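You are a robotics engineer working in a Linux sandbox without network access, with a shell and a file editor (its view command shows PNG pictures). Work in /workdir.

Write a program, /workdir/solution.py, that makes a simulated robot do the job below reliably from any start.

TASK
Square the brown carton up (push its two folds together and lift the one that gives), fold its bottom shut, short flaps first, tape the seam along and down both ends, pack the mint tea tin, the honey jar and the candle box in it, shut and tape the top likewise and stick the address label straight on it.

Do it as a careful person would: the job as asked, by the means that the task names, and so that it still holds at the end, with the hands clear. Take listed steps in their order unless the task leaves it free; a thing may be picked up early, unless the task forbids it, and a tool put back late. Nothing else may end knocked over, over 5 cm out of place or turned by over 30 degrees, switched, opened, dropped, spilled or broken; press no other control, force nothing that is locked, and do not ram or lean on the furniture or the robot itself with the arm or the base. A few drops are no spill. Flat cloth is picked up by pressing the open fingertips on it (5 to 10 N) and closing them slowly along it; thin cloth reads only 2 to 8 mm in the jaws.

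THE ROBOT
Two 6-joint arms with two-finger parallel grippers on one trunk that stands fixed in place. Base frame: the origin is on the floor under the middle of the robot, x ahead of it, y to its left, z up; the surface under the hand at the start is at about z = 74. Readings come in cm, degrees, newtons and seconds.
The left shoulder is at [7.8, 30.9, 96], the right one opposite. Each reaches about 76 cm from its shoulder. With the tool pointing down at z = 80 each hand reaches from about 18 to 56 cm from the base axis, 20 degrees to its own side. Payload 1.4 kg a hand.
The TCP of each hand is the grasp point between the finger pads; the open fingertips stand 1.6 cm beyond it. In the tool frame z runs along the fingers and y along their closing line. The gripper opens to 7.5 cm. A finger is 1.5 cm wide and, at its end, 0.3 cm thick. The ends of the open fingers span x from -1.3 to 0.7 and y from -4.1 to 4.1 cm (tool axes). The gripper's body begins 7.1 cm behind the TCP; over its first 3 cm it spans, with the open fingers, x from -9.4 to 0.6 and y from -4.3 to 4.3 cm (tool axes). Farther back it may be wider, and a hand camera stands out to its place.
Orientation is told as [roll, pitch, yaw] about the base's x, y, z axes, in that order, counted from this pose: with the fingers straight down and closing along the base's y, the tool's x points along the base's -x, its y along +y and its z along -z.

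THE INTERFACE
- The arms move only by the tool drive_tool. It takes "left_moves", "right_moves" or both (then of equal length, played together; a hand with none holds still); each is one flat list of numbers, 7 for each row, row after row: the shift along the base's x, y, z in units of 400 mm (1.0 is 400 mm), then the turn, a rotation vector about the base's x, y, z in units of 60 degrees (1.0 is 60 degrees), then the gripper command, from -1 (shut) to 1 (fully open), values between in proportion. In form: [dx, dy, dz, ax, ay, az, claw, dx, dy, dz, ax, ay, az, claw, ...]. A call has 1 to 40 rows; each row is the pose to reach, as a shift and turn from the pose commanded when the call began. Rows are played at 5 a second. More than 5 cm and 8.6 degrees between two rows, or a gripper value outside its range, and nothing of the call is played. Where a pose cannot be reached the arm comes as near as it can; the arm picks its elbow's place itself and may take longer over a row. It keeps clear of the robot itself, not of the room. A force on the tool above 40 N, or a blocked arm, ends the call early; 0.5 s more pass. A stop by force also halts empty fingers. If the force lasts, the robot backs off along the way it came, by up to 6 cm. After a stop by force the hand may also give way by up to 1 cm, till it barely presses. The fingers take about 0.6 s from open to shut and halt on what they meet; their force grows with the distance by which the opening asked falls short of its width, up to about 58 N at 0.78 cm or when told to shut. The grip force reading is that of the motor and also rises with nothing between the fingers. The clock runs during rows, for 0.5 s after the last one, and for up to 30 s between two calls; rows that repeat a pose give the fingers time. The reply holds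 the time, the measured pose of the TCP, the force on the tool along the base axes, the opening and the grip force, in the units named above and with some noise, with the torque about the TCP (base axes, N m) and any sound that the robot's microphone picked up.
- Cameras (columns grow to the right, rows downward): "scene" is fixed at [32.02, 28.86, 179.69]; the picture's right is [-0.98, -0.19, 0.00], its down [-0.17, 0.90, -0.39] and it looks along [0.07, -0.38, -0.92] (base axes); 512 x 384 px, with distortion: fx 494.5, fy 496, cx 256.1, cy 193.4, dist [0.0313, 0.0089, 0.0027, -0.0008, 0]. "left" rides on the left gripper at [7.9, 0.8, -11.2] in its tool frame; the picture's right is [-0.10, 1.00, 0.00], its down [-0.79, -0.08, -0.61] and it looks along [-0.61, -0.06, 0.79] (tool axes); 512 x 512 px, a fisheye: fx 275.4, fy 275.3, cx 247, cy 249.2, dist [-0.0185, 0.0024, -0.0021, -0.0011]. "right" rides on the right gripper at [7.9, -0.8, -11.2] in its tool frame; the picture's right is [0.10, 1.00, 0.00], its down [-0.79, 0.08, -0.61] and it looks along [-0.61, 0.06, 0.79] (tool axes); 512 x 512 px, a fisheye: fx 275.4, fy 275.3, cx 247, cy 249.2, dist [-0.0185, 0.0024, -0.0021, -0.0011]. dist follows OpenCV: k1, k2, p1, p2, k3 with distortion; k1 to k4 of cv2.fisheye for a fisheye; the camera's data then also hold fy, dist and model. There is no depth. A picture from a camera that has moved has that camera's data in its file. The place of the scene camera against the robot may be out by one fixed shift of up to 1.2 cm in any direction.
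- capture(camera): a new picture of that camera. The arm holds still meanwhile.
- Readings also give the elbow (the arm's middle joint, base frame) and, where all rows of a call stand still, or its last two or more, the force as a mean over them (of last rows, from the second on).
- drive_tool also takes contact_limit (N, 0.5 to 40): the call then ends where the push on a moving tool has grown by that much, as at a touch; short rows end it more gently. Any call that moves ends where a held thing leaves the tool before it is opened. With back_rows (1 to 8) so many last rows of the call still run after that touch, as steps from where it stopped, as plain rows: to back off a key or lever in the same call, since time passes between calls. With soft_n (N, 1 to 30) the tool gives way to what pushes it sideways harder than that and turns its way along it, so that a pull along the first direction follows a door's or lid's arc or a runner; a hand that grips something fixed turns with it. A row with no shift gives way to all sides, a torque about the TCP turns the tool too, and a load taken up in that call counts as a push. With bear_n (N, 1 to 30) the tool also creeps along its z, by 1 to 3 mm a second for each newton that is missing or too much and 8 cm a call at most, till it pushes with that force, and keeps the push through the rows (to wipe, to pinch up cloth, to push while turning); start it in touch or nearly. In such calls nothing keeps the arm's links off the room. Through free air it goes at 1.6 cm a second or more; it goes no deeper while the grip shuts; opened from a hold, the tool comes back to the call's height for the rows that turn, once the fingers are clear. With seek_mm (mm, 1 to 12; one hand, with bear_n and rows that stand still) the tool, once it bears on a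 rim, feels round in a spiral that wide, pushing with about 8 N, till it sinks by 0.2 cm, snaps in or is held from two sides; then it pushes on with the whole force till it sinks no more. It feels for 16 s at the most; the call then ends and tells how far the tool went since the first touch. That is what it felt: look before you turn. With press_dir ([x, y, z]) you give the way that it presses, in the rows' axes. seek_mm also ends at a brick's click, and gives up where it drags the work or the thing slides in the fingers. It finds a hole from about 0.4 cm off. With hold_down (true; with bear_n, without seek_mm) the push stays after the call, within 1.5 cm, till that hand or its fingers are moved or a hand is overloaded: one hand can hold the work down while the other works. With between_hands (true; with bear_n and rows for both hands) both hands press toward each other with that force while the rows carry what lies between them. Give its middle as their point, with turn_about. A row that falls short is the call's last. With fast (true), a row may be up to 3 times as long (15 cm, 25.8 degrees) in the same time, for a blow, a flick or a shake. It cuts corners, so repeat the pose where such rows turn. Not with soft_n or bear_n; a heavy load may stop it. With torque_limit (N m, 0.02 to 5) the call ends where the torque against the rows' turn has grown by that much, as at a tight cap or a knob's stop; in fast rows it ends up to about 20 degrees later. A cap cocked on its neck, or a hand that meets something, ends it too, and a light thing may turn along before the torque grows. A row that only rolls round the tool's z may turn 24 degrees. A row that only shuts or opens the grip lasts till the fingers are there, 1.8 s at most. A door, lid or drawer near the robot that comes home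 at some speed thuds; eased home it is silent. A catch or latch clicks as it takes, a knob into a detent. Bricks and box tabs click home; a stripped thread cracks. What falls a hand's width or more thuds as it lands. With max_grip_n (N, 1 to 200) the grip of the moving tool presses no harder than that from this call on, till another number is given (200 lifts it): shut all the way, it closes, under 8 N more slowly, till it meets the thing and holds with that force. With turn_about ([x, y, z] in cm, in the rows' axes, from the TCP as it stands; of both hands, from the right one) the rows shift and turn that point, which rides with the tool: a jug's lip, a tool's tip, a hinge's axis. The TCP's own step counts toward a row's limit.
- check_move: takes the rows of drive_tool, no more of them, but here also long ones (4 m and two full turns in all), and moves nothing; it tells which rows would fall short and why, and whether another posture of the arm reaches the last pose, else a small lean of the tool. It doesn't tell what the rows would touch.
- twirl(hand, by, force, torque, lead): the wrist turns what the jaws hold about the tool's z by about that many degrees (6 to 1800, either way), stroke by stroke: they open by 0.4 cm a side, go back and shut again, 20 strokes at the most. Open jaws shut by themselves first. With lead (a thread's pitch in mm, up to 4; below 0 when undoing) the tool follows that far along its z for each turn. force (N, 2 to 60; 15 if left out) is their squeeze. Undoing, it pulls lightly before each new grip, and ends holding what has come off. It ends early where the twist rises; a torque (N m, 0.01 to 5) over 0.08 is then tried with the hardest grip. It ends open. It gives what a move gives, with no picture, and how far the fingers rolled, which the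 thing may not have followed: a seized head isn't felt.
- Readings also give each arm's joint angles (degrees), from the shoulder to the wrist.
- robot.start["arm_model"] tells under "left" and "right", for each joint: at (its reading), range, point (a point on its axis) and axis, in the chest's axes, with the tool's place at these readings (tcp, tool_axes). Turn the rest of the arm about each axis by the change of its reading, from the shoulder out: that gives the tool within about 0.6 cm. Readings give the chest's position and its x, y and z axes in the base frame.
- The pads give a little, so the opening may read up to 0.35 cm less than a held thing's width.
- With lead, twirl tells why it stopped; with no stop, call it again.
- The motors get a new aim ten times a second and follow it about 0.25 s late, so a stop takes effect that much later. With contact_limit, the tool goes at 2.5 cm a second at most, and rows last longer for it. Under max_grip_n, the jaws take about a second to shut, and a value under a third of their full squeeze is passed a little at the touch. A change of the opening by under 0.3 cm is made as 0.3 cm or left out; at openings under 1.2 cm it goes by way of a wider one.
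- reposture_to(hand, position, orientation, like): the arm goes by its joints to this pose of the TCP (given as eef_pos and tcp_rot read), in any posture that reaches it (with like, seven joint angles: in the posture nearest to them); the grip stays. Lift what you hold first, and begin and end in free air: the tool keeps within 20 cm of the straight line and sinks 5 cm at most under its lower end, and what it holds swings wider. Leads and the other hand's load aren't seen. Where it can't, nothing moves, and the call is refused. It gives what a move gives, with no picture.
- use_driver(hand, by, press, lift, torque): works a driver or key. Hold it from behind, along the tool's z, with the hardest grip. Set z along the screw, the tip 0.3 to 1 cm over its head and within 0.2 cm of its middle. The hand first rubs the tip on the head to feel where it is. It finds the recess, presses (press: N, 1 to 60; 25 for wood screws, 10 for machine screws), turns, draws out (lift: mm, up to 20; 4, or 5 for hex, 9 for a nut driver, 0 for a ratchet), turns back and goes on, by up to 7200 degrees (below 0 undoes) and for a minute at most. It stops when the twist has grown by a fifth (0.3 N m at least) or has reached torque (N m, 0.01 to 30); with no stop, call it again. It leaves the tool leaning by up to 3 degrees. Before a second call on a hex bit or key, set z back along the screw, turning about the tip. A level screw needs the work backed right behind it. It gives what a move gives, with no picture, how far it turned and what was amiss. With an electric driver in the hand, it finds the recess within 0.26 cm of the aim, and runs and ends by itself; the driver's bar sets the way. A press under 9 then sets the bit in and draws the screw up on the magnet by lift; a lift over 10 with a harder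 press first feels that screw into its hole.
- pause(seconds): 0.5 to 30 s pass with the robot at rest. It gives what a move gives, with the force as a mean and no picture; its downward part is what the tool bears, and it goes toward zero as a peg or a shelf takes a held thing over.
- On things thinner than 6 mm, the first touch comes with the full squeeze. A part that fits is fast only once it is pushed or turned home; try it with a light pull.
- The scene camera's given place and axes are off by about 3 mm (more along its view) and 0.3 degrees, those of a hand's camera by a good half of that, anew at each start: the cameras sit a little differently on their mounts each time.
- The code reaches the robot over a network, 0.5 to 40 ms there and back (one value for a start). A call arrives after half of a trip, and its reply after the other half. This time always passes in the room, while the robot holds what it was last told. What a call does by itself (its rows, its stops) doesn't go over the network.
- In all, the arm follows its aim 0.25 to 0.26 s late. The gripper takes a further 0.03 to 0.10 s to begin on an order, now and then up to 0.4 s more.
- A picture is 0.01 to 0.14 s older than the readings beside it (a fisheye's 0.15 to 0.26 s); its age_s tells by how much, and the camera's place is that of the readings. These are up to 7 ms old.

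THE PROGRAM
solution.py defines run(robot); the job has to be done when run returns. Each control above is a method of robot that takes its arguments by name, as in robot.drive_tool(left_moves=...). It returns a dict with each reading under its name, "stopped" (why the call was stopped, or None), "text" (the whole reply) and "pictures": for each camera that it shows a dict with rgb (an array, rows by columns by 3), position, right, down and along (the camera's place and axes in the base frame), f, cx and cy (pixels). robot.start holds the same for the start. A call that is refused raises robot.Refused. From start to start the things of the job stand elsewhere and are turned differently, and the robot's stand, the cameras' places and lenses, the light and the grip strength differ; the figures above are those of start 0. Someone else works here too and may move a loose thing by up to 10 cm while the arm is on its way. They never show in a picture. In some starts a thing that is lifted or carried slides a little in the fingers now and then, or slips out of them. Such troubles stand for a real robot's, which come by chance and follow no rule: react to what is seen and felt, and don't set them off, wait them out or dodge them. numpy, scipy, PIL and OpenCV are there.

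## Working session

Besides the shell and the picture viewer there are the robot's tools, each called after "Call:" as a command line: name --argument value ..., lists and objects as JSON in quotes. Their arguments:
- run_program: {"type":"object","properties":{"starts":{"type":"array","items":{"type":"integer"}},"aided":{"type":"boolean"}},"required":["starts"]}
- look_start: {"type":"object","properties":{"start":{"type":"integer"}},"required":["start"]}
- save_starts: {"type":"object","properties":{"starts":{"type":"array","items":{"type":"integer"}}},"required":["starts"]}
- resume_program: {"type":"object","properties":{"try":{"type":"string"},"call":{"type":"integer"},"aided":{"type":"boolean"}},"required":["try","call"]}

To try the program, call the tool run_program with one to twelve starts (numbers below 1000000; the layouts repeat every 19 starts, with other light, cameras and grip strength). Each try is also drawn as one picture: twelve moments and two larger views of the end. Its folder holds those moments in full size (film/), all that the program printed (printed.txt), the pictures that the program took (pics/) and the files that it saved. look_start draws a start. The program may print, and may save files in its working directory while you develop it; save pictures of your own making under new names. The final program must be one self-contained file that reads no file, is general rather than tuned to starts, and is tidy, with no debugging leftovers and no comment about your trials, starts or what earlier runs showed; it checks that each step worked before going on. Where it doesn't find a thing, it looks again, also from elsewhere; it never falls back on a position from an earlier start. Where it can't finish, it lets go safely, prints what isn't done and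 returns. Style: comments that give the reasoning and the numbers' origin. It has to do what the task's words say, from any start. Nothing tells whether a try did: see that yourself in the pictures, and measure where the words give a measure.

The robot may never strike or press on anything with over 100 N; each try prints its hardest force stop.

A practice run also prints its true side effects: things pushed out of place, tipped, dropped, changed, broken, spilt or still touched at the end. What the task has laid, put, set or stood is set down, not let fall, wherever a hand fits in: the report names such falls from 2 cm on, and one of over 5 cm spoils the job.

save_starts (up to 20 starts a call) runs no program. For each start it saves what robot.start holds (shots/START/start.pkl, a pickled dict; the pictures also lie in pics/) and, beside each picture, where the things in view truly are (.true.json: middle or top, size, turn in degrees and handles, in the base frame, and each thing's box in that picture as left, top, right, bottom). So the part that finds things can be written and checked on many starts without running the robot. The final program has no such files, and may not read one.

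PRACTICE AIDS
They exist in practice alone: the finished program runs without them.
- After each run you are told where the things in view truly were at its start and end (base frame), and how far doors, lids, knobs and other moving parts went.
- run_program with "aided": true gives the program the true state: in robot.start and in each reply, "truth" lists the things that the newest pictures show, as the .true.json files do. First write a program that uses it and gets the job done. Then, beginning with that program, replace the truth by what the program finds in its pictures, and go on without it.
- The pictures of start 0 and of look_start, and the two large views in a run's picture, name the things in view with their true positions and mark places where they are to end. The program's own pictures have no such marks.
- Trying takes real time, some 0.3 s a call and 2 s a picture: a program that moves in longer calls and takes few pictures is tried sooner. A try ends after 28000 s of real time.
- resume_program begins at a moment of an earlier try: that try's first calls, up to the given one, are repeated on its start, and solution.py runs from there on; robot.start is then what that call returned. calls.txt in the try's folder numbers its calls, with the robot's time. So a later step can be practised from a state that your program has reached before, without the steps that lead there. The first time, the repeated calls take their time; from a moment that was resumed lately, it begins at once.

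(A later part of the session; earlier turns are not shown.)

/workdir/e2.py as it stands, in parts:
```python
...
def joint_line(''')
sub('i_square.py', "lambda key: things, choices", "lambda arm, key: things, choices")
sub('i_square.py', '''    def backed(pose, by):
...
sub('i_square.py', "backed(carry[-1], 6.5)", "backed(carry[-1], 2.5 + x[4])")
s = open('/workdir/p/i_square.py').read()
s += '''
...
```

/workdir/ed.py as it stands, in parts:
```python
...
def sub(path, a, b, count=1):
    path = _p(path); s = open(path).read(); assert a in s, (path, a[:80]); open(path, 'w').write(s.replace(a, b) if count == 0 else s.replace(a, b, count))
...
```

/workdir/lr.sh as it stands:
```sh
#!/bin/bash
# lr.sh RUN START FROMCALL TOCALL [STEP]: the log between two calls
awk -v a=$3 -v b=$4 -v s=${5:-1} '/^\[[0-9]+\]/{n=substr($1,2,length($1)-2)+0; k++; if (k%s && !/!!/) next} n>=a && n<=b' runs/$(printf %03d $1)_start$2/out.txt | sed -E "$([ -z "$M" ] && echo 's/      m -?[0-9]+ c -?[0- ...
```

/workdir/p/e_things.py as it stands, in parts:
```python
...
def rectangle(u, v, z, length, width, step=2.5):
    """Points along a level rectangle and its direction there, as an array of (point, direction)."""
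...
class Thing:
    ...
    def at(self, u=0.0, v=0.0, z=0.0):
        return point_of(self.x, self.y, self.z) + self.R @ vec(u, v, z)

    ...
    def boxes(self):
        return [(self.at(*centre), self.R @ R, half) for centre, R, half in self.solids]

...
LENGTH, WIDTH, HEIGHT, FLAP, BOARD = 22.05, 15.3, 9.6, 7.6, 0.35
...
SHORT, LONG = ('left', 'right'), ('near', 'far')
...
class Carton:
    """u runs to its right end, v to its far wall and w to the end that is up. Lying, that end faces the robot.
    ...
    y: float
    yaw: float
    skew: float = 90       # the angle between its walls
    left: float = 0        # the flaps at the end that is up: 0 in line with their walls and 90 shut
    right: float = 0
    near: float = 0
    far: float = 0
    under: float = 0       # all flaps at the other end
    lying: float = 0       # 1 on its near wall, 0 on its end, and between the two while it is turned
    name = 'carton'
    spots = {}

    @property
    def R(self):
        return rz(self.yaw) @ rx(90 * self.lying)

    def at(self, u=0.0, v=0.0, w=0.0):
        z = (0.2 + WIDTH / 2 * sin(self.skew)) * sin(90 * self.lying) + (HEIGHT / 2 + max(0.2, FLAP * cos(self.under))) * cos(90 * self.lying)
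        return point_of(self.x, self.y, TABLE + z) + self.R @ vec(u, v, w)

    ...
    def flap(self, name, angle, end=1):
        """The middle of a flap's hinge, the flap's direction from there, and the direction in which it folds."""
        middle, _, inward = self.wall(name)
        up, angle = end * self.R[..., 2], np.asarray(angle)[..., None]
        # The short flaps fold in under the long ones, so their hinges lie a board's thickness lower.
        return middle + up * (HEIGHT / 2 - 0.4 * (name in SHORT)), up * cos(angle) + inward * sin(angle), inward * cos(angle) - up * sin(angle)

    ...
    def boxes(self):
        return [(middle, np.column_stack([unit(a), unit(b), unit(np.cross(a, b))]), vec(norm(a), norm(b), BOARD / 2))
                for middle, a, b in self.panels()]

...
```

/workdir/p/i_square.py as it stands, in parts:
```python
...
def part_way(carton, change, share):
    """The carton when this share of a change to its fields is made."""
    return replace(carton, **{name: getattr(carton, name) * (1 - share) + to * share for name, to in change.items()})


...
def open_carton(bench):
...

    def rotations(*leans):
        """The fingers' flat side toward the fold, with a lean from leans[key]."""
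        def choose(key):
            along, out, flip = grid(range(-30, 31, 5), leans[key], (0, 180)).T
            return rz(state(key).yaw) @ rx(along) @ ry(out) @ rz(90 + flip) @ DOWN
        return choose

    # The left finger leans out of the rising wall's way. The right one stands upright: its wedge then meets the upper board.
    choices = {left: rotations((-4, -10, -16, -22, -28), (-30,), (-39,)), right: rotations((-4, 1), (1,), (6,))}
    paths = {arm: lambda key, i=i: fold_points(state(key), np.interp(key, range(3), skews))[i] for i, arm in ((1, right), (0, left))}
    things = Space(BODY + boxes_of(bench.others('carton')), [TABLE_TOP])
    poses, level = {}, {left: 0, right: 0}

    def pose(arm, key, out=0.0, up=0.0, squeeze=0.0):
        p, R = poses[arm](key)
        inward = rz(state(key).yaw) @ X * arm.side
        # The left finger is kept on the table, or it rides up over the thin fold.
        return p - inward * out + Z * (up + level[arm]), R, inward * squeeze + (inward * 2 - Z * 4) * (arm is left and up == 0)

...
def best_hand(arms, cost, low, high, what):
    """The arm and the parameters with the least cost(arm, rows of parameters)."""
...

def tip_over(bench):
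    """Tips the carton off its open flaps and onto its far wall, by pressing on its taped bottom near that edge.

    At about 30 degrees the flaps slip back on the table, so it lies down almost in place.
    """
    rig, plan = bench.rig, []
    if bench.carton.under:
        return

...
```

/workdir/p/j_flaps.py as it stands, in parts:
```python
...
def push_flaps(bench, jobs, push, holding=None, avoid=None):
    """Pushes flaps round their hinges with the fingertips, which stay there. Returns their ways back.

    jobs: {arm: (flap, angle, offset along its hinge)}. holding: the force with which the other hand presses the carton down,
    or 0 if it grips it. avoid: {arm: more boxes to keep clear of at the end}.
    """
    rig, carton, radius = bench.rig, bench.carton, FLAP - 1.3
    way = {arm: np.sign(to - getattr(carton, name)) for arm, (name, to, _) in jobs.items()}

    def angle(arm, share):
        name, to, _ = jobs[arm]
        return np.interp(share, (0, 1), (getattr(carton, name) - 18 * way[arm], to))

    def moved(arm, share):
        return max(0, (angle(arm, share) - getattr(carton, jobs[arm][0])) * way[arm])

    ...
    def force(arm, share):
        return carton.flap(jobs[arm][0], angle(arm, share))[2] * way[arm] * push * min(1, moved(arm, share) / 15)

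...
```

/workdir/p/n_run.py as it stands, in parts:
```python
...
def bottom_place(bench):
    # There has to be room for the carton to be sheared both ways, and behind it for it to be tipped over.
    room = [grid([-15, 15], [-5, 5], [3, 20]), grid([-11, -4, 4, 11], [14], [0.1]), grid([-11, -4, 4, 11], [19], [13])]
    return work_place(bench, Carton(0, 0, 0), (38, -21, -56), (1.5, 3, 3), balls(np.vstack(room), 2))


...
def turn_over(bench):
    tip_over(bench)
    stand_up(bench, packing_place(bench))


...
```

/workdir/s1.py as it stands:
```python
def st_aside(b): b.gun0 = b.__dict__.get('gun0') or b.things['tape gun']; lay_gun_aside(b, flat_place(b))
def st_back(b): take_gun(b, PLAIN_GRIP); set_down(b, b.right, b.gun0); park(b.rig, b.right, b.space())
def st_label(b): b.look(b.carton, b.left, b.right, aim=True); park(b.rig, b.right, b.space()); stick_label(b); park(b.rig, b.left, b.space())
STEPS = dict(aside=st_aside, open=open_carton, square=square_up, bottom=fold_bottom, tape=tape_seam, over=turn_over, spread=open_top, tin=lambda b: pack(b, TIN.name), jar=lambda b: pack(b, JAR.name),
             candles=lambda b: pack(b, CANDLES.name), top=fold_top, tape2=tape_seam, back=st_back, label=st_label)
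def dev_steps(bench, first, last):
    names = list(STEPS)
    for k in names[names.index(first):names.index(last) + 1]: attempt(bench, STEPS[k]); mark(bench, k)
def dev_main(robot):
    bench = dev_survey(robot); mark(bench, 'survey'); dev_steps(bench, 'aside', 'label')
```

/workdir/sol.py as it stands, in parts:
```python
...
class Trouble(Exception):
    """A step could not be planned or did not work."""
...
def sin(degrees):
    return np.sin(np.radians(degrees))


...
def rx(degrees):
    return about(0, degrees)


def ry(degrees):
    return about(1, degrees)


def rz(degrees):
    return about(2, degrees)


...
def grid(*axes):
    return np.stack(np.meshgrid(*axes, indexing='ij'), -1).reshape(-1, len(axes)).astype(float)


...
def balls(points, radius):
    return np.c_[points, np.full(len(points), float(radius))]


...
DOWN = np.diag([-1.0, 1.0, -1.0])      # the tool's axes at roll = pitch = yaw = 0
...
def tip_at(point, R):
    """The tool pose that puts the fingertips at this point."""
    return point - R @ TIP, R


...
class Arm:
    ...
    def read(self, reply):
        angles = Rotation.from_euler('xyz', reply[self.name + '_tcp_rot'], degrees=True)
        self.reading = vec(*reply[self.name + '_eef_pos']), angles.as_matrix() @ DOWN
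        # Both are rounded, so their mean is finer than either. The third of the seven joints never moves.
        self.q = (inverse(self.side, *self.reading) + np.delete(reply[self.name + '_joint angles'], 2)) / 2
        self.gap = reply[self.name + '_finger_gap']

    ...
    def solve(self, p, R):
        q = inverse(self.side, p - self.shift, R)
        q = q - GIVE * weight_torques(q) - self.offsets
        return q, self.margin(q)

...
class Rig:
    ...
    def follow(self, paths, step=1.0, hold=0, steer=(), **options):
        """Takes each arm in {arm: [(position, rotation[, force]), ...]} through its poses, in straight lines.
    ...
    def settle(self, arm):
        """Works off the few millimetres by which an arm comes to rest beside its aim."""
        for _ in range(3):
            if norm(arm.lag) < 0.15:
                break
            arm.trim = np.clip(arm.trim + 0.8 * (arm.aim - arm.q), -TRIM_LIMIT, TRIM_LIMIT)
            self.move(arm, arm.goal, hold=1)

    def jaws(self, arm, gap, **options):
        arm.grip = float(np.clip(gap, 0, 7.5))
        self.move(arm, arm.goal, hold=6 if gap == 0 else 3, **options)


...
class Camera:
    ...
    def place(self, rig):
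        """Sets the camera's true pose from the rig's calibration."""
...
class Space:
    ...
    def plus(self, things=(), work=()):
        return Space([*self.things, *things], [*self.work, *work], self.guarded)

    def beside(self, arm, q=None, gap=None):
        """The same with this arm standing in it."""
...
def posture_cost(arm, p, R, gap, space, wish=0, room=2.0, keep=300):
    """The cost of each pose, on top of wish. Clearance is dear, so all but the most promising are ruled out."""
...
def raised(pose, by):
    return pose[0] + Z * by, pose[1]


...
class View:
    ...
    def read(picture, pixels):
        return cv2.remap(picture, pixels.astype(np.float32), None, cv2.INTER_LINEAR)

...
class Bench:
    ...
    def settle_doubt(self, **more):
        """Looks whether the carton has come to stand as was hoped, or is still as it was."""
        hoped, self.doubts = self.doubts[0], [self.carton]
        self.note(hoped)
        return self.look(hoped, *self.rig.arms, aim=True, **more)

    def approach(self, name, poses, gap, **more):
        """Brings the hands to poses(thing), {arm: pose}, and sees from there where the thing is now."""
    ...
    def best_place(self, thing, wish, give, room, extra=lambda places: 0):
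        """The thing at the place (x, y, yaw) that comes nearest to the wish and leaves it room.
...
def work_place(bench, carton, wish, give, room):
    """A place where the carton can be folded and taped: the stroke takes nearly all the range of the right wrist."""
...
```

```bash
cd /workdir && F=1 W=200 ./lr.sh 102 0 153 190 1 | head -24; echo; F=1 W=170 ./lr.sh 102 2 750 903 1 | head -90
```

```text
[155] r 40.1 -45.4 80.5 e 0.0 0.1 -0.1 F -7 2 0 | th=2 40.9 -18.6 74.2 y-93 t0
[157] l 42.2 -5.4 80.1 e -0.2 -0.1 -0.3 F -5 4 0 | th=2 40.9 -18.6 74.2 y-93 t0
  LOOK carton 41.4 -25.4 -93.3 skew 4 moved 0.2 -0.1 -0.3 score 0.54 err 0.2 0.2 0.1 -0.3
[162] r 40.2 -45.5 74.5 e -0.1 0.1 -0.1 F 0 -0 2 | l 42.5 -5.5 74.1 e -0.6 -0.2 0.1 F -2 3 8 | th=2 40.9 -18.6 74.2 y-93 t0
[164] r 40.2 -45.5 74.0 e 0.1 0.1 -0.0 F 0 -0 9 | th=2 40.9 -18.6 74.2 y-93 t0
  level -0.0
[166] r 40.3 -44.5 74.5 e 0.1 1.1 -0.2 F 6 -6 -3 | l 42.5 -6.5 74.1 e -0.4 -0.1 0.2 F -5 12 7 | th=2 40.8 -17.9 74.2 y-93 t0
  slack 1.2
[168] r 41.3 -45.2 74.1 e 0.0 -0.0 -0.0 F 4 -2 0 | l 42.4 -7.7 74.6 e -0.0 0.0 -0.0 F 0 -1 -0 | th=2 41.1 -19.7 74.2 y-92 t0 !! stopped in row 11 (left hand): the force on the tool passed its limit at
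  !! RETRY stopped in row 11 (left hand): the force on the tool passed its limit at 40 N (the readings are from after the stop); the commanded pose is now the measured one ['open_carton', 'go', 'follo
[170] l 43.1 -7.2 78.5 e -0.1 0.3 -0.2 F -0 -0 -3 | th=2 41.0 -19.5 74.2 y-92 t0 !! None stops so far: 1, the hardest at 40 N
[172] r 41.8 -46.7 77.8 e -0.2 0.7 0.0 F -0 0 -2 | th=2 41.1 -19.0 74.2 y-93 t0 !! None stops so far: 1, the hardest at 40 N
[174] r 41.7 -47.5 81.5 e -0.2 0.8 0.0 F -1 0 -2 | th=2 41.1 -19.0 74.2 y-93 t0 !! None stops so far: 1, the hardest at 40 N
[176] l 28.8 45.5 103.5 e -0.1 0.5 -0.2 F 4 0 2 | th=2 41.1 -19.0 74.2 y-93 t0 !! None stops so far: 1, the hardest at 40 N
[178] r 28.5 -45.4 104.1 e -0.1 0.8 0.3 F 3 -1 2 | th=2 41.1 -19.0 74.2 y-93 t0 !! None stops so far: 1, the hardest at 40 N
  place carton 41.6 -30.1 -89.8 cost 1.4
  tips right cost 106 [[-0.34, 0.04, -0.94], [-0.17, 0.1, -0.98]]
  tips left cost 2 [[0.05, -0.47, -0.88], [0.0, -0.63, -0.78]]
  tips right cost 12 [[-0.17, 0.03, -0.98], [-0.09, 0.1, -0.99]]
  tips left cost 2 [[0.05, -0.47, -0.88], [0.0, -0.63, -0.78]]
[180] r 40.2 -45.5 80.5 e -0.5 1.1 -0.3 F -5 1 0 | th=2 41.1 -19.0 74.2 y-93 t0 !! None stops so far: 1, the hardest at 40 N
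[182] l 42.5 -5.5 80.1 e -0.7 0.5 -0.5 F -6 3 1 | th=2 41.1 -19.0 74.2 y-93 t0 !! None stops so far: 1, the hardest at 40 N
  LOOK carton 41.6 -25.7 -92.2 skew 4 moved 0.2 -0.3 1.1 score 0.55 err 0.2 0.3 0.1 0.8
[187] r 40.8 -45.8 74.5 e -0.4 1.0 -0.1 F -1 0 2 | l 42.4 -5.8 74.1 e -0.7 0.5 0.2 F -0 3 9 | th=2 41.1 -19.0 74.2 y-93 t0 !! None stops so far: 1, the hardest at 40 N

[752] l 27.8 45.8 103.8 e 0.1 -0.0 -0.0 F 3 0 3 | rb=96 lb=96 th=88 36.0 -25.4 86.4 y-53 t90
[754] r 27.9 -44.7 103.3 e 0.0 -0.1 0.2 F -0 0 -2 | rb=96 lb=96 th=88 36.0 -25.4 86.4 y-53 t90
  hand tip the carton over right [ -0.1 -21.    7.    1. ] 3 3
[756] r 47.2 -16.9 94.3 e -0.0 0.2 0.2 F -4 -4 -2 | lb=96 rb=96 Bt=5 th=88 36.0 -25.4 86.4 y-53 t90
  LOOK carton 42.4 -20.7 -53.2 skew 88 moved 0.3 0.2 -0.1 score 0.43 err 0.3 0.4 0.0 -0.2
[760] r 47.5 -16.6 93.3 e -0.3 0.0 -0.1 F 0 -0 1 | lb=96 rb=96 Bt=5 th=88 36.0 -25.4 86.4 y-53 t90
[762] r 47.5 -16.6 93.3 e -0.1 0.1 -0.1 F -2 -1 1 | lb=96 rb=96 Bt=5 th=88 36.0 -25.4 86.4 y-53 t90
[764] r 55.7 -10.6 88.9 e -0.7 -0.2 -1.0 F -7 -6 -1 | lb=96 rb=96 Bt=5 th=88 43.2 -19.7 92.9 y-55 t128
[766] r 55.7 -10.6 88.9 e -0.7 -0.2 -1.0 F -7 -5 -1 | lb=96 rb=96 Bt=5 th=88 43.2 -19.7 92.9 y-55 t128
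[768] r 55.7 -10.6 93.9 e 0.1 0.3 -0.2 F -7 -6 -3 | lb=96 rb=96 Bt=5 th=88 43.2 -19.7 92.9 y-55 t128
[770] l 45.3 3.8 96.2 e 0.4 -0.4 0.5 F -1 0 1 | lb=96 rb=96 Bt=5 th=88 43.2 -19.7 92.9 y-55 t128
[773] r 43.3 -20.1 102.7 e 0.0 -0.1 0.2 F 3 2 3 | lb=96 rb=96 th=88 43.2 -19.7 92.9 y-55 t128
  LOOK carton 48.0 -16.8 -58.7 skew 93 moved -0.7 -0.9 -5.4 score 0.19 (0.14) err 0.0 -0.3 -6.4 -3.7
[777] l 42.2 -6.4 101.4 e -0.2 -0.1 0.2 F -0 0 -2 | lb=96 rb=96 th=88 43.2 -19.7 92.9 y-55 t128
[780] r 32.5 -11.9 97.8 e -0.1 -0.0 0.0 F -1 -4 -1 | lb=96 rb=96 th=88 43.2 -19.7 92.9 y-55 t128
  LOOK carton 40.3 -20.7 -54.8 skew 88 moved -8.5 -4.9 -1.5 score 0.28 (0.28) err -7.7 -4.3 -1.8 0.2
  !! RETRY the carton does not tip over ['turn_over', 'tip_over']
[784] l 27.8 45.8 103.8 e 0.0 -0.1 0.0 F 4 1 2 | lb=96 rb=96 th=88 43.2 -19.7 92.9 y-55 t128
[786] r 27.9 -44.7 103.3 e 0.0 -0.0 0.2 F 0 0 -3 | rb=96 lb=96 th=88 43.2 -19.7 92.9 y-55 t128
[788] l 27.8 45.8 103.8 e -0.0 -0.1 0.0 F 3 1 3 | rb=96 lb=96 th=88 43.2 -19.7 92.9 y-55 t128
[790] r 27.9 -44.7 103.3 e 0.0 0.0 0.2 F 0 1 -4 | rb=96 lb=96 th=88 43.2 -19.7 92.9 y-55 t128
  hand tip the carton over right [  0.3 -19.5   5.6   0.9] 3 2
[792] r 45.8 -17.2 94.3 e -0.3 -0.1 0.1 F -6 -4 -1 | rb=96 lb=96 th=88 43.7 -15.6 92.9 y-68 t131
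  LOOK carton 40.0 -17.9 -66.1 skew 88 moved -0.3 2.8 -11.4 score 0.26 err -8.8 -4.2 -1.4 1.9
  hand tip the carton over right [ 0.7 -6.4  7.1  0.2] 1371 1004
  !! RETRY no hand can tip the carton over ['turn_over', 'tip_over', 'approach', 'hover', 'best_hand']
[796] r 45.3 -16.7 98.4 e 0.2 0.2 0.2 F -4 -4 -3 | rb=96 lb=96 th=88 43.7 -15.6 92.9 y-68 t131
[798] l 27.8 45.8 103.8 e -0.0 -0.1 0.0 F 2 1 2 | rb=96 lb=96 th=88 43.7 -15.6 92.9 y-68 t131
[800] r 27.9 -44.7 103.3 e 0.1 -0.0 0.0 F 3 -0 3 | rb=96 th=88 43.7 -15.6 92.9 y-68 t131
[802] l 27.8 45.8 103.8 e -0.0 -0.1 0.0 F 3 1 2 | rb=96 th=88 43.7 -15.6 92.9 y-68 t131
[804] r 27.9 -44.7 103.3 e 0.1 0.0 0.0 F 3 -1 2 | rb=96 th=88 43.7 -15.6 92.9 y-68 t131
  hand tip the carton over left [ -2.6 -45.    3.9  -0.6] 5 1005
[806] l 44.9 -12.8 94.3 e -0.4 -0.2 0.2 F -6 5 -1 | lb=95 rb=96 ft=2 th=88 31.6 -25.0 86.7 y-63 t90
  LOOK carton 38.8 -20.7 -63.4 skew 88 moved -1.3 -2.8 2.8 score 0.23 err 1.0 1.3 0.0 -0.4
[810] l 26.8 -13.9 104.2 e -0.2 -0.2 0.2 F 1 1 -3 | lb=95 rb=96 ft=2 th=88 30.3 -25.7 86.4 y-63 t90
  LOOK carton 37.0 -22.2 -62.4 skew 88 moved -3.0 -4.3 3.7 score 0.44 err 0.1 0.2 0.0 0.6
  hand tip the carton over left [ -1.7 -45.    1.9  -0.2] 3 38
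[814] l 42.1 -17.7 94.3 e -0.2 0.1 -0.3 F -0 -0 2 | lb=95 rb=96 ft=2 th=88 30.3 -25.7 86.4 y-63 t90
  LOOK carton 36.9 -22.2 -63.2 skew 88 moved -0.1 0.1 -0.8 score 0.39 err -0.0 0.3 0.0 -0.2
[818] l 42.0 -17.7 93.3 e -0.4 0.3 -0.5 F -1 -0 1 | lb=95 rb=96 Bt=5 ft=2 th=88 30.3 -25.7 86.4 y-63 t90
[820] l 42.0 -17.7 93.3 e -0.3 0.1 -1.0 F -6 6 -1 | lb=95 rb=96 Bt=5 ft=2 th=88 30.3 -25.7 86.4 y-63 t90
[822] l 42.0 -17.7 93.3 e -0.0 -0.1 -0.4 F -5 5 -2 | lb=95 rb=96 Bt=5 ft=2 th=88 30.3 -25.7 86.4 y-63 t90
[824] l 42.0 -17.7 93.3 e 0.0 -0.1 -0.4 F -4 3 -2 | lb=95 rb=96 Bt=5 ft=2 th=88 30.3 -25.7 86.4 y-63 t90
[826] l 51.1 -13.1 88.9 e -1.2 0.1 -0.5 F -8 6 -1 | lb=95 rb=96 Bt=5 th=88 29.3 -26.1 86.4 y-63 t90
[828] l 51.1 -13.1 88.9 e -1.2 0.1 -0.5 F -8 6 -2 | lb=95 rb=96 Bt=5 th=88 29.3 -26.1 86.4 y-63 t90
[830] l 51.1 -13.1 93.9 e 0.3 -0.3 1.6 F -8 6 -3 | lb=95 rb=96 Bt=5 th=88 29.3 -26.1 86.4 y-63 t90
[832] l 38.0 -10.6 101.2 e -0.1 0.2 -0.1 F 5 -7 3 | lb=95 rb=96 Bt=5 ft=2 th=88 29.3 -26.1 86.4 y-63 t90
[835] r 40.1 -32.7 98.1 e 0.1 -0.2 -0.1 F -4 3 -1 | rb=96 lb=95 ft=2 Bt=5 th=88 29.3 -26.1 86.4 y-63 t90
  LOOK carton 36.1 -22.5 -63.2 skew 88 moved -8.0 -4.0 0.0 score 0.41 (0.41) err 0.1 0.4 0.0 -0.2
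  !! RETRY the carton does not tip over ['turn_over', 'tip_over']
[839] l 27.8 45.8 103.8 e -0.3 0.3 0.2 F 4 1 2 | rb=96 lb=95 ft=2 Bt=5 th=88 29.3 -26.1 86.4 y-63 t90
[841] r 27.9 -44.7 103.3 e 0.1 -0.1 0.0 F 3 -0 2 | rb=96 lb=95 ft=2 Bt=5 th=88 29.3 -26.1 86.4 y-63 t90
[843] l 27.8 45.8 103.8 e -0.3 0.2 0.2 F 2 1 2 | rb=96 lb=95 ft=2 Bt=5 th=88 29.3 -26.1 86.4 y-63 t90
[845] r 27.9 -44.7 103.3 e 0.1 -0.2 -0.1 F 4 -1 4 | rb=96 lb=95 ft=2 Bt=5 th=88 29.3 -26.1 86.4 y-63 t90
  hand tip the carton over right [  0.3 -15.5   4.    0.6] 3 1
[847] r 42.1 -19.8 94.3 e 0.2 0.4 -0.1 F -5 -2 -1 | lb=95 rb=96 Bt=5 ft=2 th=88 29.3 -26.1 86.4 y-63 t90
  LOOK carton 36.3 -22.5 -62.3 skew 88 moved 0.2 0.0 0.8 score 0.36 err 0.3 0.4 0.0 0.7
[851] r 42.3 -19.7 93.3 e 0.0 0.2 -0.2 F -0 1 2 | lb=95 rb=96 Bt=5 ft=2 th=88 29.3 -26.1 86.4 y-63 t90
[853] r 42.3 -19.7 93.3 e 0.0 0.1 -0.2 F 1 1 1 | lb=95 rb=96 Bt=5 ft=2 th=88 29.3 -26.1 86.4 y-63 t90
[855] r 42.3 -19.7 93.3 e 0.0 0.1 -0.2 F 2 1 2 | lb=95 rb=96 Bt=5 ft=2 th=88 29.3 -26.1 86.4 y-63 t90
[857] r 42.2 -19.7 93.3 e -0.1 0.0 -0.3 F 2 1 1 | lb=95 rb=96 Bt=5 ft=2 th=88 29.3 -26.1 86.4 y-63 t90
[859] r 51.3 -15.0 88.9 e -0.5 -0.4 0.0 F -5 -1 -1 | lb=95 rb=96 Bt=5 th=88 38.0 -21.7 92.6 y-63 t125
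[861] r 51.3 -15.0 88.9 e -0.5 -0.4 0.0 F -4 -1 -0 | lb=95 rb=96 Bt=5 th=88 38.0 -21.7 92.6 y-63 t125
[863] r 51.3 -15.0 93.9 e 0.1 -0.4 0.4 F -6 -4 -2 | rb=95 lb=94 th=88 46.8 -14.7 89.5 y-74 t180
[865] l 42.9 -0.0 98.1 e -0.4 -0.1 -0.0 F -5 1 -1 | rb=95 lb=94 th=88 46.8 -14.7 89.5 y-74 t180
[868] r 38.1 -23.2 102.7 e 0.0 0.3 0.3 F 2 2 3 | lb=94 rb=95 th=88 46.8 -14.7 89.5 y-74 t180
  LOOK carton 46.6 -14.7 -74.7 skew 92 moved 3.2 4.0 -12.4 score 0.54 (0.32) err 0.1 0.3 -0.0 -0.7
  place carton 36.5 -13.5 -55.7 cost 0.2
[872] l 27.8 45.8 103.8 e 0.2 0.1 0.1 F 4 -0 2 | Bt=5 th=88 46.8 -14.7 89.5 y-74 t180
[874] r 27.9 -44.7 103.3 e 0.0 -0.1 -0.0 F 2 -2 3 | Bt=5 th=88 46.8 -14.7 89.5 y-74 t180
  hand take the carton by its flap left [ 0.4 29.4  1.   3.5 14.3  1. ] 3 5
[876] l 33.6 -18.7 90.2 e -0.2 -0.0 -0.5 F -2 5 2 | Bt=5 th=88 46.8 -14.7 89.5 y-74 t180
  LOOK carton 46.4 -14.8 -75.7 skew 92 moved -0.3 -0.1 -0.9 score 0.47 err -0.1 0.2 -0.0 -1.7
[880] l 39.0 -17.1 89.2 e -0.1 -0.1 -0.1 F -2 4 3 | lb=94 rb=95 Bt=5 th=88 46.8 -14.7 89.5 y-74 t180
[882] l 39.0 -17.1 89.2 e 0.2 -0.5 1.0 F -1 4 3 gap 0.3 | lb=94 rb=95 ft=-11 Bt=5 th=88 46.9 -14.8 89.5 y-74 t180
[884] l 43.0 -9.5 90.7 e -0.2 0.7 -0.9 F 6 -6 1 gap 0.27 | lb=93 rb=94 ft=-2 Bt=5 th=88 42.6 -7.6 81.5 y-56 t95
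[886] l 43.0 -9.5 90.6 e -0.2 0.0 -0.4 F 4 -6 -0 gap 0.27 | lb=93 rb=94 ft=-2 Bt=5 th=88 42.5 -8.7 81.9 y-56 t93
[888] l 43.0 -9.5 90.6 e -0.2 -0.1 -0.1 F 4 -5 -2 gap 0.27 | lb=93 rb=94 ft=-2 Bt=5 th=88 42.6 -8.8 82.2 y-56 t93
[890] l 43.0 -9.5 90.6 e -0.2 -0.1 -0.0 F 5 -5 -1 gap 0.27 | lb=93 rb=94 ft=-2 Bt=5 th=88 42.6 -8.8 82.3 y-56 t93
[892] l 43.0 -9.5 86.6 e 0.1 -0.5 0.9 F -0 1 2 gap 0.27 | lb=93 rb=93 Bt=5 th=88 43.0 -9.5 79.3 y-56 t91
[894] l 43.0 -9.5 86.6 e 0.2 -0.5 0.8 F -2 0 2 | lb=93 rb=93 Bt=5 th=88 43.0 -9.5 79.0 y-56 t90
[896] l 42.9 -9.6 92.7 e 0.6 -0.8 1.4 F -2 3 -2 | lb=93 rb=93 Bt=5 th=88 43.0 -9.5 79.0 y-56 t90
[898] l 33.0 -7.1 99.7 e -0.1 0.2 -0.5 F 4 -4 -0 | lb=93 Bt=5 th=88 43.0 -9.5 79.0 y-56 t90
[901] r 36.5 -27.9 95.5 e -0.0 -0.1 -0.3 F 1 0 2 | rb=93 lb=93 Bt=5 th=88 43.0 -9.5 79.0 y-56 t90
  LOOK carton 36.5 -14.1 -56.4 skew 91 moved 0.0 -0.6 -0.7 score 0.47 (0.29) err 0.1 -0.0 0.0 -0.4
MARK over call 903 cpu 65 clock None
  hand pair left [ 1.8 35.3  0.3  3.5  0. ] 4
  hand pair right [-2.7 40.5 -0.8  3.4  3.6] 9
  hand pair left [ 1.1 37.2  0.5  3.5  2. ] 4
  hand pair right [-2.8 42.8 -0.4  3.   6.2] 12
```

```bash
cd /workdir && cat p/l_pack.py p/m_label.py; cat t2.py dd.sh; cat fake.py | head -80
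```

```text
# ---------------------------------------------------------------- packing

GOODS = (TIN, JAR, CANDLES)
TRAY_FLOOR, CARTON_FLOOR = 0.6, 0.75      # above the table
# For each good: its size, the turn after which it looks the same, and the ranges of u and v for its middle in the carton.
# The right end stays free, so that the flap there can be bent in far enough to stay down.
PACKING = {TIN.name: ((5, 5, 6.8), 90, (-7.6, -7), (2.8, 4)), JAR.name: ((5, 5, 6.4), 1, (-7.5, -5.5), (-4, -2.8)),
           CANDLES.name: ((9, 4.6, 5), 180, (-0.3, 1.8), (-4, 4))}


def plan_packing(bench, arm, good):
    """The grip, in the good's frame, and the tool's pose and the good's place as it is set down in the carton."""
    size, period, u_range, v_range = PACKING[good.name]
    size, carton = vec(*size), bench.carton
    gap, space = size[1] + 1, bench.space(good.name).beside(bench.rig.other(arm))
    shell = grid([-1, 0, 1], [-1, 0, 1], [0.3, 0.65, 1]) * size * (0.5, 0.5, 1) * ((0.8, 0.8, 1) if period == 1 else 1)

    def poses(x):
        """x: the grip's turn, lean, depth and offset; the good's turn in the carton, its two tilts and its place."""
        turn, lean, depth, offset, final, tilt_u, tilt_v, u, v = x.T
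        G = rz(np.round(turn / period) * period) @ ry(lean) @ DOWN
        g = point_of(offset, 0, size[2] - depth) - G @ TIP
        final = np.round(final / min(period, 90)) * min(period, 90)
        R = carton.R @ rx(tilt_u) @ ry(tilt_v) @ rz(final)
        foot = carton.at() + point_of(u, v, 0) @ carton.R.T
        foot[:, 2] = TABLE + CARTON_FLOOR - (grid([-1, 1], [-1, 1], [0]) * size / 2 @ R.transpose(0, 2, 1))[..., 2].min(1)
        return (g, G), (foot, R), final

    def cost(x):
        (g, G), (foot, R), _ = poses(x)
        points = foot[:, None] + shell @ R.transpose(0, 2, 1)
        total = (x[:, 1] / 50) ** 2 + 2 * (2.2 - x[:, 2]) + (x[:, 3] / 2) ** 2 + (x[:, 5] ** 2 + x[:, 6] ** 2) / 100
        total += 9 * np.maximum(((points - carton.at()) @ carton.R[:, 0]).max(1) - 4, 0) ** 2
        take, leave = (good.at(0, 0, TRAY_FLOOR) + g @ good.R.T, good.R @ G), (foot + apply(R, g), R @ G)
        total += sum(strain(arm.solve(*pose)[1]) for pose in (take, raised(take, 7), leave, raised(leave, 4))) / 2
        best = np.argsort(total)[:300]
        total[best] += 9 * np.maximum(1.2 - box_distance(points[best], space.things).min(1), 0) ** 2 - 999
        for pose, wider in (leave, 0), (raised(leave, 3), 0), (take, 1), (raised(take, 7.5), 1):
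            total = posture_cost(arm, *pose, gap + wider, space, total, room=1.5, keep=200)
        return total + 999

    slack = (size[0] - 5) / 2
    x, least = search(cost, (-180, -45, 1.3, -slack, -180, -15, -15, u_range[0], v_range[0]),
                      (180, 45, 2.2, slack, 180, 15, 15, u_range[1], v_range[1]), 8000, 6)
    cost(x[None]); print('  pack', good.name, arm.name, x, '%.0f' % least)  # DEV
    if least > 100:
        raise Trouble(f'the {arm.name} hand cannot set the {good.name} into the carton')
    (g, G), (foot, R), final = poses(x[None])
    place = replace(good, x=foot[0, 0], y=foot[0, 1], yaw=carton.yaw + final[0], z=TABLE + CARTON_FLOOR - TRAY_FLOOR)
    return (g[0] + TRAY_FLOOR * Z, G[0]), (foot[0] + R[0] @ g[0], R[0] @ G[0]), place


def way_out(bench, arm, pose, up, gap, name):
    """Poses from a set-down to above the flaps. The higher the hand is, the more it may swing. up: of the good, in the tool frame."""
    stages, space = [], bench.space(name).beside(bench.rig.other(arm))
    for height in range(3, 19, 3):
        swing = RANDOM.random((400, 1)) * ((height - 3) / 15) ** 0.7
        rotations = turned(RANDOM.normal(0, 30, (400, 3)) * swing) @ pose[1]
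        positions = pose[0] + Z * height + RANDOM.normal(0, (4, 4, 0), (400, 3)) * swing
        stages.append((positions, rotations, 10 * (1 - (rotations @ up)[:, 2]), space))
    return thread(arm, stages, gap, 6, 200)[0]


def pack(bench, name):
    rig, arm = bench.rig, bench.left
    size = vec(*PACKING[name][0])
    gap, plan = size[1] + 1, []

    def grip(good):
        plan[:] = plan_packing(bench, arm, good)
        return plan[0]

    filling = grid([-1, 1], [-1, 1], [0, 0.5, 1]) * (size - 2) * (0.5, 0.5, 1) + (1 + TRAY_FLOOR) * Z
    pick_up(bench, arm, name, grip, (gap + 1, size[1] - 0.05), 20, balls(filling, 1.15), (2, filling.mean(0)))
    (_, G), leave, place = plan
    way = way_out(bench, arm, leave, G[2], gap, name)
    travel(rig, arm, way[-1], bench.space(name), upright=G[2])
    rig.settle(arm)
    rig.move(arm, *way[::-1], step=1.2)
    rig.settle(arm)
    rig.move(arm, leave, step=0.5, hold=2)
    arm.let_go()
    bench.note(place)
    rig.jaws(arm, gap)
    rig.move(arm, *way, step=1.5, hold=2)
    bench.look(place, arm, least=0.2)
# ---------------------------------------------------------------- the label

LABEL_LENGTH, LABEL_HEIGHT = 11.4, 7.5


def label_pose(point, yaw, pitch, x):
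    """The fingertips at this point, one above and one under a label that runs along yaw. x: turn in its plane, and a half turn."""
    return tip_at(point, rz(yaw) @ ry(pitch) @ rz(x[..., 0]) @ rx(180 * (x[..., 1] > 0)) @ frame(X, Y))


def stick_label(bench):
    """Peels the label off by its free end, rolls it onto the top from the far end on, and presses it down."""
    rig, carton, plan = bench.rig, bench.carton, []
    top, reach = HEIGHT / 2 + BOARD, LABEL_LENGTH - 1.4

    def laying(yaw, angle, x):
        """The label hangs about 12 degrees below the fingers' line. It lies on the near flap, as the leaflet shows it."""
        end = carton.at(0, -2.8, top) + rz(yaw) @ X * LABEL_LENGTH / 2
        return label_pose(end + rz(yaw) @ ry(angle) @ X * -reach, yaw, 36, x)

    def taking(label, x, back=0, up=0):
        return label_pose(label.at(1.2 - LABEL_LENGTH / 2 - back, 0, LABEL_HEIGHT + up), label.yaw, x[..., 2], x)

    def hover(label):
        options = []
        for arm, yaw in ((bench.left, carton.yaw), (bench.right, carton.yaw + 180)):
            space = bench.space(LABEL.name, 'carton').plus(work=label.boxes() + carton.boxes()).beside(rig.other(arm))

            def cost(x):
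                total = (x[:, 0] / 25) ** 2 + ((x[:, 2] - 12) / 8) ** 2 + 3 * (arm is bench.right)
                for pose in (taking(label, x), taking(label, x, 4), taking(label, x, 10, 6), laying(yaw, 48, x), laying(yaw, 9, x)):
                    total = posture_cost(arm, *pose, 1.5, space, total, room=1, keep=100)
                return total

            x, least = search(cost, (-45, -1, 8), (45, 1, 32), 400, 2)
            cost(x[None]); print('  label', arm.name, x, '%.0f' % least)  # DEV
            options.append((least, arm, yaw, x))
        plan[:] = least, arm, yaw, x = min(options, key=lambda option: option[0])
        if least > 100:
            raise Trouble('no hand can bring the label to the carton')
        return {arm: taking(label, x, 4)}

    label = bench.approach(LABEL.name, hover, gap=2.2)
    _, arm, yaw, x = plan
    rig.move(arm, taking(label, x, 3.5))
    rig.settle(arm)
    rig.move(arm, taking(label, x), step=0.6, steer=[arm])
    rig.jaws(arm, 0, max_grip_n=15)
    rig.move(arm, taking(label, x, 3, 1.5), taking(label, x, 10, 6))
    # The label's far end, hanging down.
    p, R = laying(yaw, 48, x)
    arm.held = balls((carton.at(0, -2.8, top) + grid([LABEL_LENGTH / 2], [-3, 3], [0]) @ rz(-yaw) - p) @ R, 1)
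    travel(rig, arm, raised((p, R), 4), bench.space())
    rig.settle(arm)
    rig.move(arm, *[laying(yaw, angle, x) for angle in np.linspace(48, 4.5, 12)], step=0.7)
    arm.let_go()
    rig.jaws(arm, 1.2)
    for back, up in ((1.5, 0.3), (2.5, 0.5), (3, 4)):
        rig.shift(arm, rz(yaw) @ vec(-back, 0, up))
    # The open fingers press on both its halves at once.
    across = carton.R @ np.array([ry(lean) @ rz(flip) @ DOWN for lean, flip in grid(range(-50, 51, 5), (0, 180))])
    space = bench.space('carton').plus(work=carton.boxes())
    spots = np.linspace(4.4, -4.4, 5) * (1 if yaw == carton.yaw else -1)
    pose = plan_tips(rig, {arm: lambda u: carton.at(u, -2.8, top)}, spots[::4], lambda *_: space, {arm: lambda _: across}, 3.5)[arm]
    travel(rig, arm, raised(pose(spots[0]), 3), bench.space(), gap=3.5)
    for u in spots:
        rig.move(arm, raised(pose(u), 1.5), pose(u), *[(*pose(u), -Z * push) for push in (5, 10, 10, 10, 10, 3)], raised(pose(u), 1.5))
    rig.shift(arm, 4 * Z)
from dry import *
import copy, re, traceback
sol.check_tape = lambda b: None; sol.flaps_text = lambda: ''; sol.flap_angle = lambda v, c, n, a, b: (getattr(c, n), 1); Obey.pause = lambda s, **k: None
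ims = []; V = '-v' in sys.argv; last = next((a for a in sys.argv[1:] if a in STEPS), 'label')
for n in [int(a) for a in sys.argv[1:] if a.isdigit()]:
    b = bench_of(n); t0 = time.process_time(); b0 = copy.copy(b); b0.things = dict(b.things); shown = []; out = io.StringIO()
    def mk(b, k):
        print('MARK', k, '%.0f' % (time.process_time() - t0))
        if k in ('open', 'square', 'spread'): shown.append(([b.things['tape gun'], b.carton], {'open': (255, 0, 0), 'square': (0, 0, 255), 'spread': (0, 140, 0)}[k]))
    sol.mark = mk
    with contextlib.redirect_stdout(out):
        try: dev_steps(b, 'aside', last)
        except Trouble as e: print('!!', e, [f.name for f in traceback.extract_tb(e.__traceback__)][2:])
    L = out.getvalue().splitlines()
    if V: print('\n'.join(l for l in L if 'FLAPS' not in l and 'roller' not in l))
    else:
        s = ''; cur = {}
        for l in L:
            if l.startswith('  tips'): w = l.split(); cur[w[1]] = w[3]
            elif l.startswith('  place'): s += ' @' + ','.join(x.split('.')[0] for x in l.split()[-5:-2]) + '(%.0f)' % float(l.split()[-1])
            elif re.search(r' (hand|pack|label) .*\] ', l): s += ' ' + l.split()[-1]
            elif l.startswith('MARK'): s += (' ' + '/'.join(cur.values()) if cur else '') + ' ' + l.split()[1][:4] + '|'; cur = {}
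            elif l.strip().startswith('!!'): s += ' ' + l
        print(n, '%.0fs' % (time.process_time() - t0), s, flush=True)
    ims.append(plan_view(b0, shown, 2))
show(ims, 4)
#!/bin/bash
# dd.sh "A starts" "B starts": dry runs on two cores
(OMP_NUM_THREADS=1 timeout 570 python3 t2.py $1 > a.txt 2>&1 & OMP_NUM_THREADS=1 timeout 570 python3 t2.py $2 > b.txt 2>&1; wait); cat a.txt b.txt | sed -E "s/^([0-9]+) [0-9]+s.*${3:-open}\|/\1/; s/(!! RETRY[^!]*).*/\1/" | cut -c1-260
"""A robot that simply obeys."""
import pickle, numpy as np, sol
from sol import *
class Fake:
    class Refused(Exception): pass
    def __init__(s, n):
        s.start = pickle.load(open(f'/workdir/shots/{n}/start.pkl', 'rb')); s.last = {k: v for k, v in s.start.items() if k != 'pictures'}; s.rows = 0
        s.cmd = {h: Arm(h, s.last).reading for h in ('left', 'right')}
    def drive_tool(s, **k):
        r = s.last = dict(s.last, text='clock', stopped=None)
        for h, side in (('left', 1), ('right', -1)):
            if h + '_moves' in k:
                m = vec(*k[h + '_moves'][-7:]); p, R = s.cmd[h]; s.cmd[h] = p, R = p + m[:3] * 40, turned(m[3:6] * 60) @ R; n = len(k[h + '_moves']) // 7
                r[h + '_eef_pos'], r[h + '_tcp_rot'], r[h + '_joint angles'], r[h + '_finger_gap'] = list(p), list(Rotation.from_matrix(R @ DOWN.T).as_euler('xyz', degrees=True)), list(np.insert(inverse(side, p, R), 2, 0)), round((m[6] + 1) * 3.75, 2)
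        s.rows += n + 2.5
        return r
    def check_move(s, **k): return {'text': ''}
    def capture(s, camera): return dict(pictures=s.start['pictures'])
```

```bash
cd /workdir && cat > e1.py <<'E'
from ed import *
s=open('p/i_square.py').read()
i=s.index('def tip_over(bench):')
s=s[:i]+'''def clasp(bench, place, tip=0):
    """Lifts the empty carton between its end walls, and sets it down at this place; on its far wall if tip is 1.

    The open left hand turns it, and the right fingertips are a pivot.
    """
    rig, plans, gaps = bench.rig, {}, {bench.right: 0, bench.left: 6}

    def state(carton, share):
        return part_way(carton, dict(x=place.x, y=place.y, yaw=place.yaw, lying=-tip), share)

    def pose(arm, carton, x, share, off=0.0):
        """x: the side of the wall that the hand comes from, its lean against the wall's normal, its turn about the fingers,
        and the share of the carton's tipping that it stays behind. The centre of mass lies 1 cm toward the open flaps."""
        now = state(carton, share)
        turn, behind = (180 * (x[..., 2] > 0), 0) if gaps[arm] else (x[..., 2], x[..., 3])
        R = now.R @ rx(x[..., 0] + 90 * tip * share * behind) @ ry(arm.side * (x[..., 1] - 90)) @ rz(turn) @ DOWN
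        return tip_at(now.at(-arm.side * (LENGTH / 2 + 0.6 + off), 0, -1), R)

    def hover(carton):
        def cost(arm, x):
            total, other = (x[:, 1] / 50) ** 2 + x[:, 3], rig.other(arm)
            for share, off in (0, 0), (1, 0), (0.5, 0), (0, 2.5), (1, 2.5):
                space = bench.space('carton').plus(work=state(carton, share).boxes())
                if other in plans:
                    space = space.beside(other, other.solve(*pose(other, carton, plans[other], share))[0], gaps[other])
                total = posture_cost(arm, *pose(arm, carton, x, share, off), gaps[arm], space, total, keep=200)
            return total

        plans.clear()
        for arm in rig.arms:
            plans[arm] = best_hand([arm], cost, (-60, 15, -180, 0), (100, 75, 180, 1), 'clasp the carton')[1]
        return {arm: pose(arm, carton, x, 0, 2.5) for arm, x in plans.items()}

    def go(*stages):
        """Each stage: the share of the way, the height above it, the fingers' distance from the walls and the squeeze."""
        rig.follow({arm: [(*raised(pose(arm, carton, x, share, off), up), state(carton, share).R[:, 0] * arm.side * squeeze + Z * up / 4)
                          for share, up, off, squeeze in stages] for arm, x in plans.items()}, step=0.7, hold=2)

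    carton = bench.approach('carton', hover, gap=0)
    rig.jaws(bench.left, gaps[bench.left])
    for arm in rig.arms:
        rig.settle(arm)
    go(*[(0, 0, 0, squeeze) for squeeze in range(8)])
    if (bench.left.lag - bench.right.lag) @ carton.R[:, 0] > 3.5:
        raise Trouble("a finger slipped off the carton's wall")
    # Once it lies, the open end counts as the upper one.
    bench.doubts = [Carton(place.x, place.y, place.yaw, under=90, lying=1) if tip else state(carton, 1)]
    go(*[(share, 2, 0, 7) for share in np.linspace(0, 1, 10)], *[(1, 0, 0, squeeze) for squeeze in (7, 7, 5, 3, 1)], (1, 0, 2.5, 0))
    if bench.settle_doubt(skew=6).lying != tip:
        raise Trouble('the carton has not been tipped over')
'''
open('p/i_square.py','w').write(s)
sub('e_things.py',"sin(self.skew)) * sin(90 * self.lying) +","sin(self.skew)) * abs(sin(90 * self.lying)) +")
sub('e_things.py',"# 1 on its near wall, 0 on its end, and between the two while it is turned","# 1 on its near wall, 0 on its end, -1 on its far wall, and between these while it is turned")
sub('n_run.py','''    tip_over(bench)
    stand_up''','''    if not bench.carton.under:
        room = balls(rectangle(0, -FLAP / 2, 0, LENGTH, HEIGHT + FLAP, 4)[:, 0], 3)
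        clasp(bench, bench.best_place(bench.carton, (41, -20, -62), (2, 2, 3), room), tip=1)
    stand_up''')
sub('n_run.py','''    # There has to be room for the carton to be sheared both ways, and behind it for it to be tipped over.
    room = [grid([-15, 15], [-5, 5], [3, 20]), grid([-11, -4, 4, 11], [14], [0.1]), grid([-11, -4, 4, 11], [19], [13])]
    return work_place(bench, Carton(0, 0, 0), (38, -21, -56), (1.5, 3, 3), balls(np.vstack(room), 2))''','''    # There has to be room for the carton to be sheared both ways, and for a hand behind its far flap.
    room = [grid([-15, 15], [-5, 5], [3, 20]), grid([-11, -4, 4, 11], [19], [13])]
    return work_place(bench, Carton(0, 0, 0), (38, -21, -56), (1.5, 3, 3), balls(np.vstack(room), 2))''')
# flaps
sub('j_flaps.py',"FLAP - 1.3\n","FLAP - 1.7\n")
sub('j_flaps.py',"push * min(1, moved(arm, share) / 15)","push * min(1, moved(arm, share) / (15 if jobs[arm][0] in SHORT else 45))")
# open
sub('i_square.py','''    def rotations(*leans):
        """The fingers' flat side toward the fold, with a lean from leans[key]."""
        def choose(key):
            along, out, flip = grid(range(-30, 31, 5), leans[key], (0, 180)).T''','''    def rotations(most, *leans):
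        """The fingers' flat side toward the fold, with a lean from leans[key] across it, and at most this one along it."""
        def choose(key):
            along, out, flip = grid(np.linspace(-1, 1, 13) * (most if key == 1 else 30), leans[key], (0, 180)).T''')
sub('i_square.py',"{left: rotations((-4, -10, -16, -22, -28), (-30,), (-39,)), right: rotations((-4, 1), (1,), (6,))}","{left: rotations(10, (-4, -10, -16, -22, -28), (-30,), (-39,)), right: rotations(30, (-4, 1), (1,), (6,))}")
sub('i_square.py',"(inward * 2 - Z * 4) *","(inward * 2 - Z * (2 + squeeze / 10)) *")
E
python3 e1.py && python3 build.py s1.py && cat dry.py | head -60; ./dd.sh "8 2 18 over" "6 9 0 over" asid
```

```text
"""dry runs: a robot that obeys and eyes that see what is expected"""
from plot import *
import sol, io, contextlib
from fake import Fake
class Obey(Fake):
    def __init__(s, rig):
        s.start = {}; s.rows = 0; s.cmd = {a.name: a.command for a in rig.arms}; s.last = {}; s.rig = rig
        for a in rig.arms:
            s.last.update({a.name + '_force': [0, 0, 0], a.name + '_finger_gap': a.gap})
    def drive_tool(s, **k):
        for a in s.rig.arms: k.setdefault(a.name + '_moves', [0] * 6 + [a.grip / 3.75 - 1])
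        r = Fake.drive_tool(s, **k)
        for a in s.rig.arms:
            if a.grip == 0: r[a.name + '_finger_gap'] = s.width(a, k)
        return r
    def width(s, a, k):
        if 'max_grip_n' in k: s.__dict__[a.name] = {200: 2.17, 30: 0.3, 20: 4.8, 15: 0.05}[k['max_grip_n']]
        elif a.gap > 2.5 and not len(a.held): s.__dict__[a.name] = 0
        return s.__dict__.get(a.name, 0)
def look(self, model, *arms, aim=False, **k):
    if aim:
        for a in arms: self.view(a, model.at(), self.space(model.name).plus(model.boxes()), Z + 0.5 * Y * a.side)
    self.doubts = []; return self.note(model)
Bench.look = look; Rig.capture = lambda s, n: None; Rig.settle = lambda s, a: None; Rig.drive = sol._drive; Arm.lead = lambda s, q, h, p: 0 * q
def bench_of(n):
    b = load(f'cal/bench{n}.pkl'); b.rig.robot = Obey(b.rig); b.views = []; b.doubts = []; b.failures = 0; b.left.cargo = b.right.cargo = None
    j, c, t = b.things['honey jar'], b.things['candle box'], b.things['mint tea tin']; b.note(replace(TRAY, x=j.x, y=j.y, yaw=math.degrees(math.atan2(c.y - t.y, c.x - t.x))))
    return b
8 @39,-29,-90(1) 22/10 open| @38,-21,-55(0) 14 9 1 9 1 squa| @38,-21,-55(0) 6 3/2 bott| 0 0 tape| @40,-19,-62(0) 121 2 @35,-15,-55(3) 7 over|
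2 @39,-25,-91(2) 14/16 open| @37,-22,-55(0) 12 9 1 9 1 squa| @37,-22,-56(0) 5 2/2 bott| 0 0 tape| @41,-20,-62(0) 186   !! RETRY no hand can clasp the carton ['turn_over', 'clasp', 'approach', 'hover', 'best_hand'] @41,-20,-62(0) 191   
18 @41,-21,-84(0) 13/8 open| @39,-23,-57(2) 13 12 4 14 3 squa| @39,-22,-57(2) 9 3/2 bott| 0 1 tape| @40,-20,-62(0) 1 2 @37,-13,-56(0) 9 over|
6 @42,-32,-89(3) 12/9 open| @38,-21,-55(0) 12 9 2 8 2 squa| @38,-20,-55(0) 4 2/2 bott| 0 0 tape| @40,-20,-62(0) 1 2 @36,-13,-55(0) 6 over|
9 @37,-26,-92(0) 17/9 open| @35,-21,-62(10) 15 8 5 10 3 squa| @35,-21,-62(10) 4 2/2 bott| 0 1 tape| @40,-20,-62(0) 197   !! RETRY no hand can clasp the carton ['turn_over', 'clasp', 'approach', 'hover', 'best_hand'] @40,-20,-61(0) 188   
0 @41,-30,-88(2) 12/2 open| @38,-21,-55(0) 13 8 6 9 4 squa| @38,-20,-56(0) 4 2/2 bott| 0 0 tape| @41,-19,-62(0) 52 2 @36,-16,-54(11) 7 over|
```

```bash
cd /workdir && (OMP_NUM_THREADS=1 python3 t2.py 8 18 over -v | grep -a clasp | cut -c1-220 > a.txt & OMP_NUM_THREADS=1 python3 t2.py 2 over -v | grep -a clasp | cut -c1-220 > b.txt; wait); cat a.txt b.txt
```

```text
      m 49 c 0.2      m 41 c 0.2      m 54 c 0.2      m 46 c 1.6      m 39 c 0.2  hand clasp the carton left [ 45.8  34.9 -29.2   0.1] 121
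      m 12 c 2.7      m 19 c 2.7      m 23 c 2.7      m 12 c 2.3      m 13 c 5.9  hand clasp the carton right [ 70.3  55.1 -29.4   0.4] 2
      m 27 c 2.6      m 12 c 2.6      m 38 c 2.6      m 24 c 2.0      m 8 c 1.8  hand clasp the carton left [ 34.5  20.3 -88.1   0. ] 1
      m 15 c 2.8      m 18 c 2.8      m 24 c 2.8      m 13 c 2.4      m 13 c 6.0  hand clasp the carton right [ 70.6  57.3 -22.7   0.3] 2
      m 35 c 0.7      m 5 c -0.9      m 37 c 1.8      m 31 c 1.5      m 1 c -1.2  hand clasp the carton left [  16.7   21.7 -168.4    0.4] 189
  !! RETRY no hand can clasp the carton ['turn_over', 'clasp', 'approach', 'hover', 'best_hand']
      m 34 c 0.7      m 5 c -1.0      m 36 c 1.7      m 31 c 1.5      m 1 c -1.2  hand clasp the carton left [ 16.5  21.4 -27.    0.3] 194
  !! RETRY no hand can clasp the carton ['turn_over', 'clasp', 'approach', 'hover', 'best_hand']
      m 34 c 0.7      m 5 c -1.0      m 36 c 1.7      m 31 c 1.5      m 1 c -1.2  hand clasp the carton left [ 16.4  21.5 -36.    0.2] 194
  !! RETRY no hand can clasp the carton ['turn_over', 'clasp', 'approach', 'hover', 'best_hand']
      m 35 c 0.8      m 5 c -1.2      m 37 c 1.8      m 32 c 1.6      m 1 c -1.1  hand clasp the carton left [ 15.9  21.9 -69.4   0.4] 198
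  !! RETRY no hand can clasp the carton ['turn_over', 'clasp', 'approach', 'hover', 'best_hand']
!! no hand can clasp the carton ['attempt', 'attempt', 'turn_over', 'clasp', 'approach', 'hover', 'best_hand']
```

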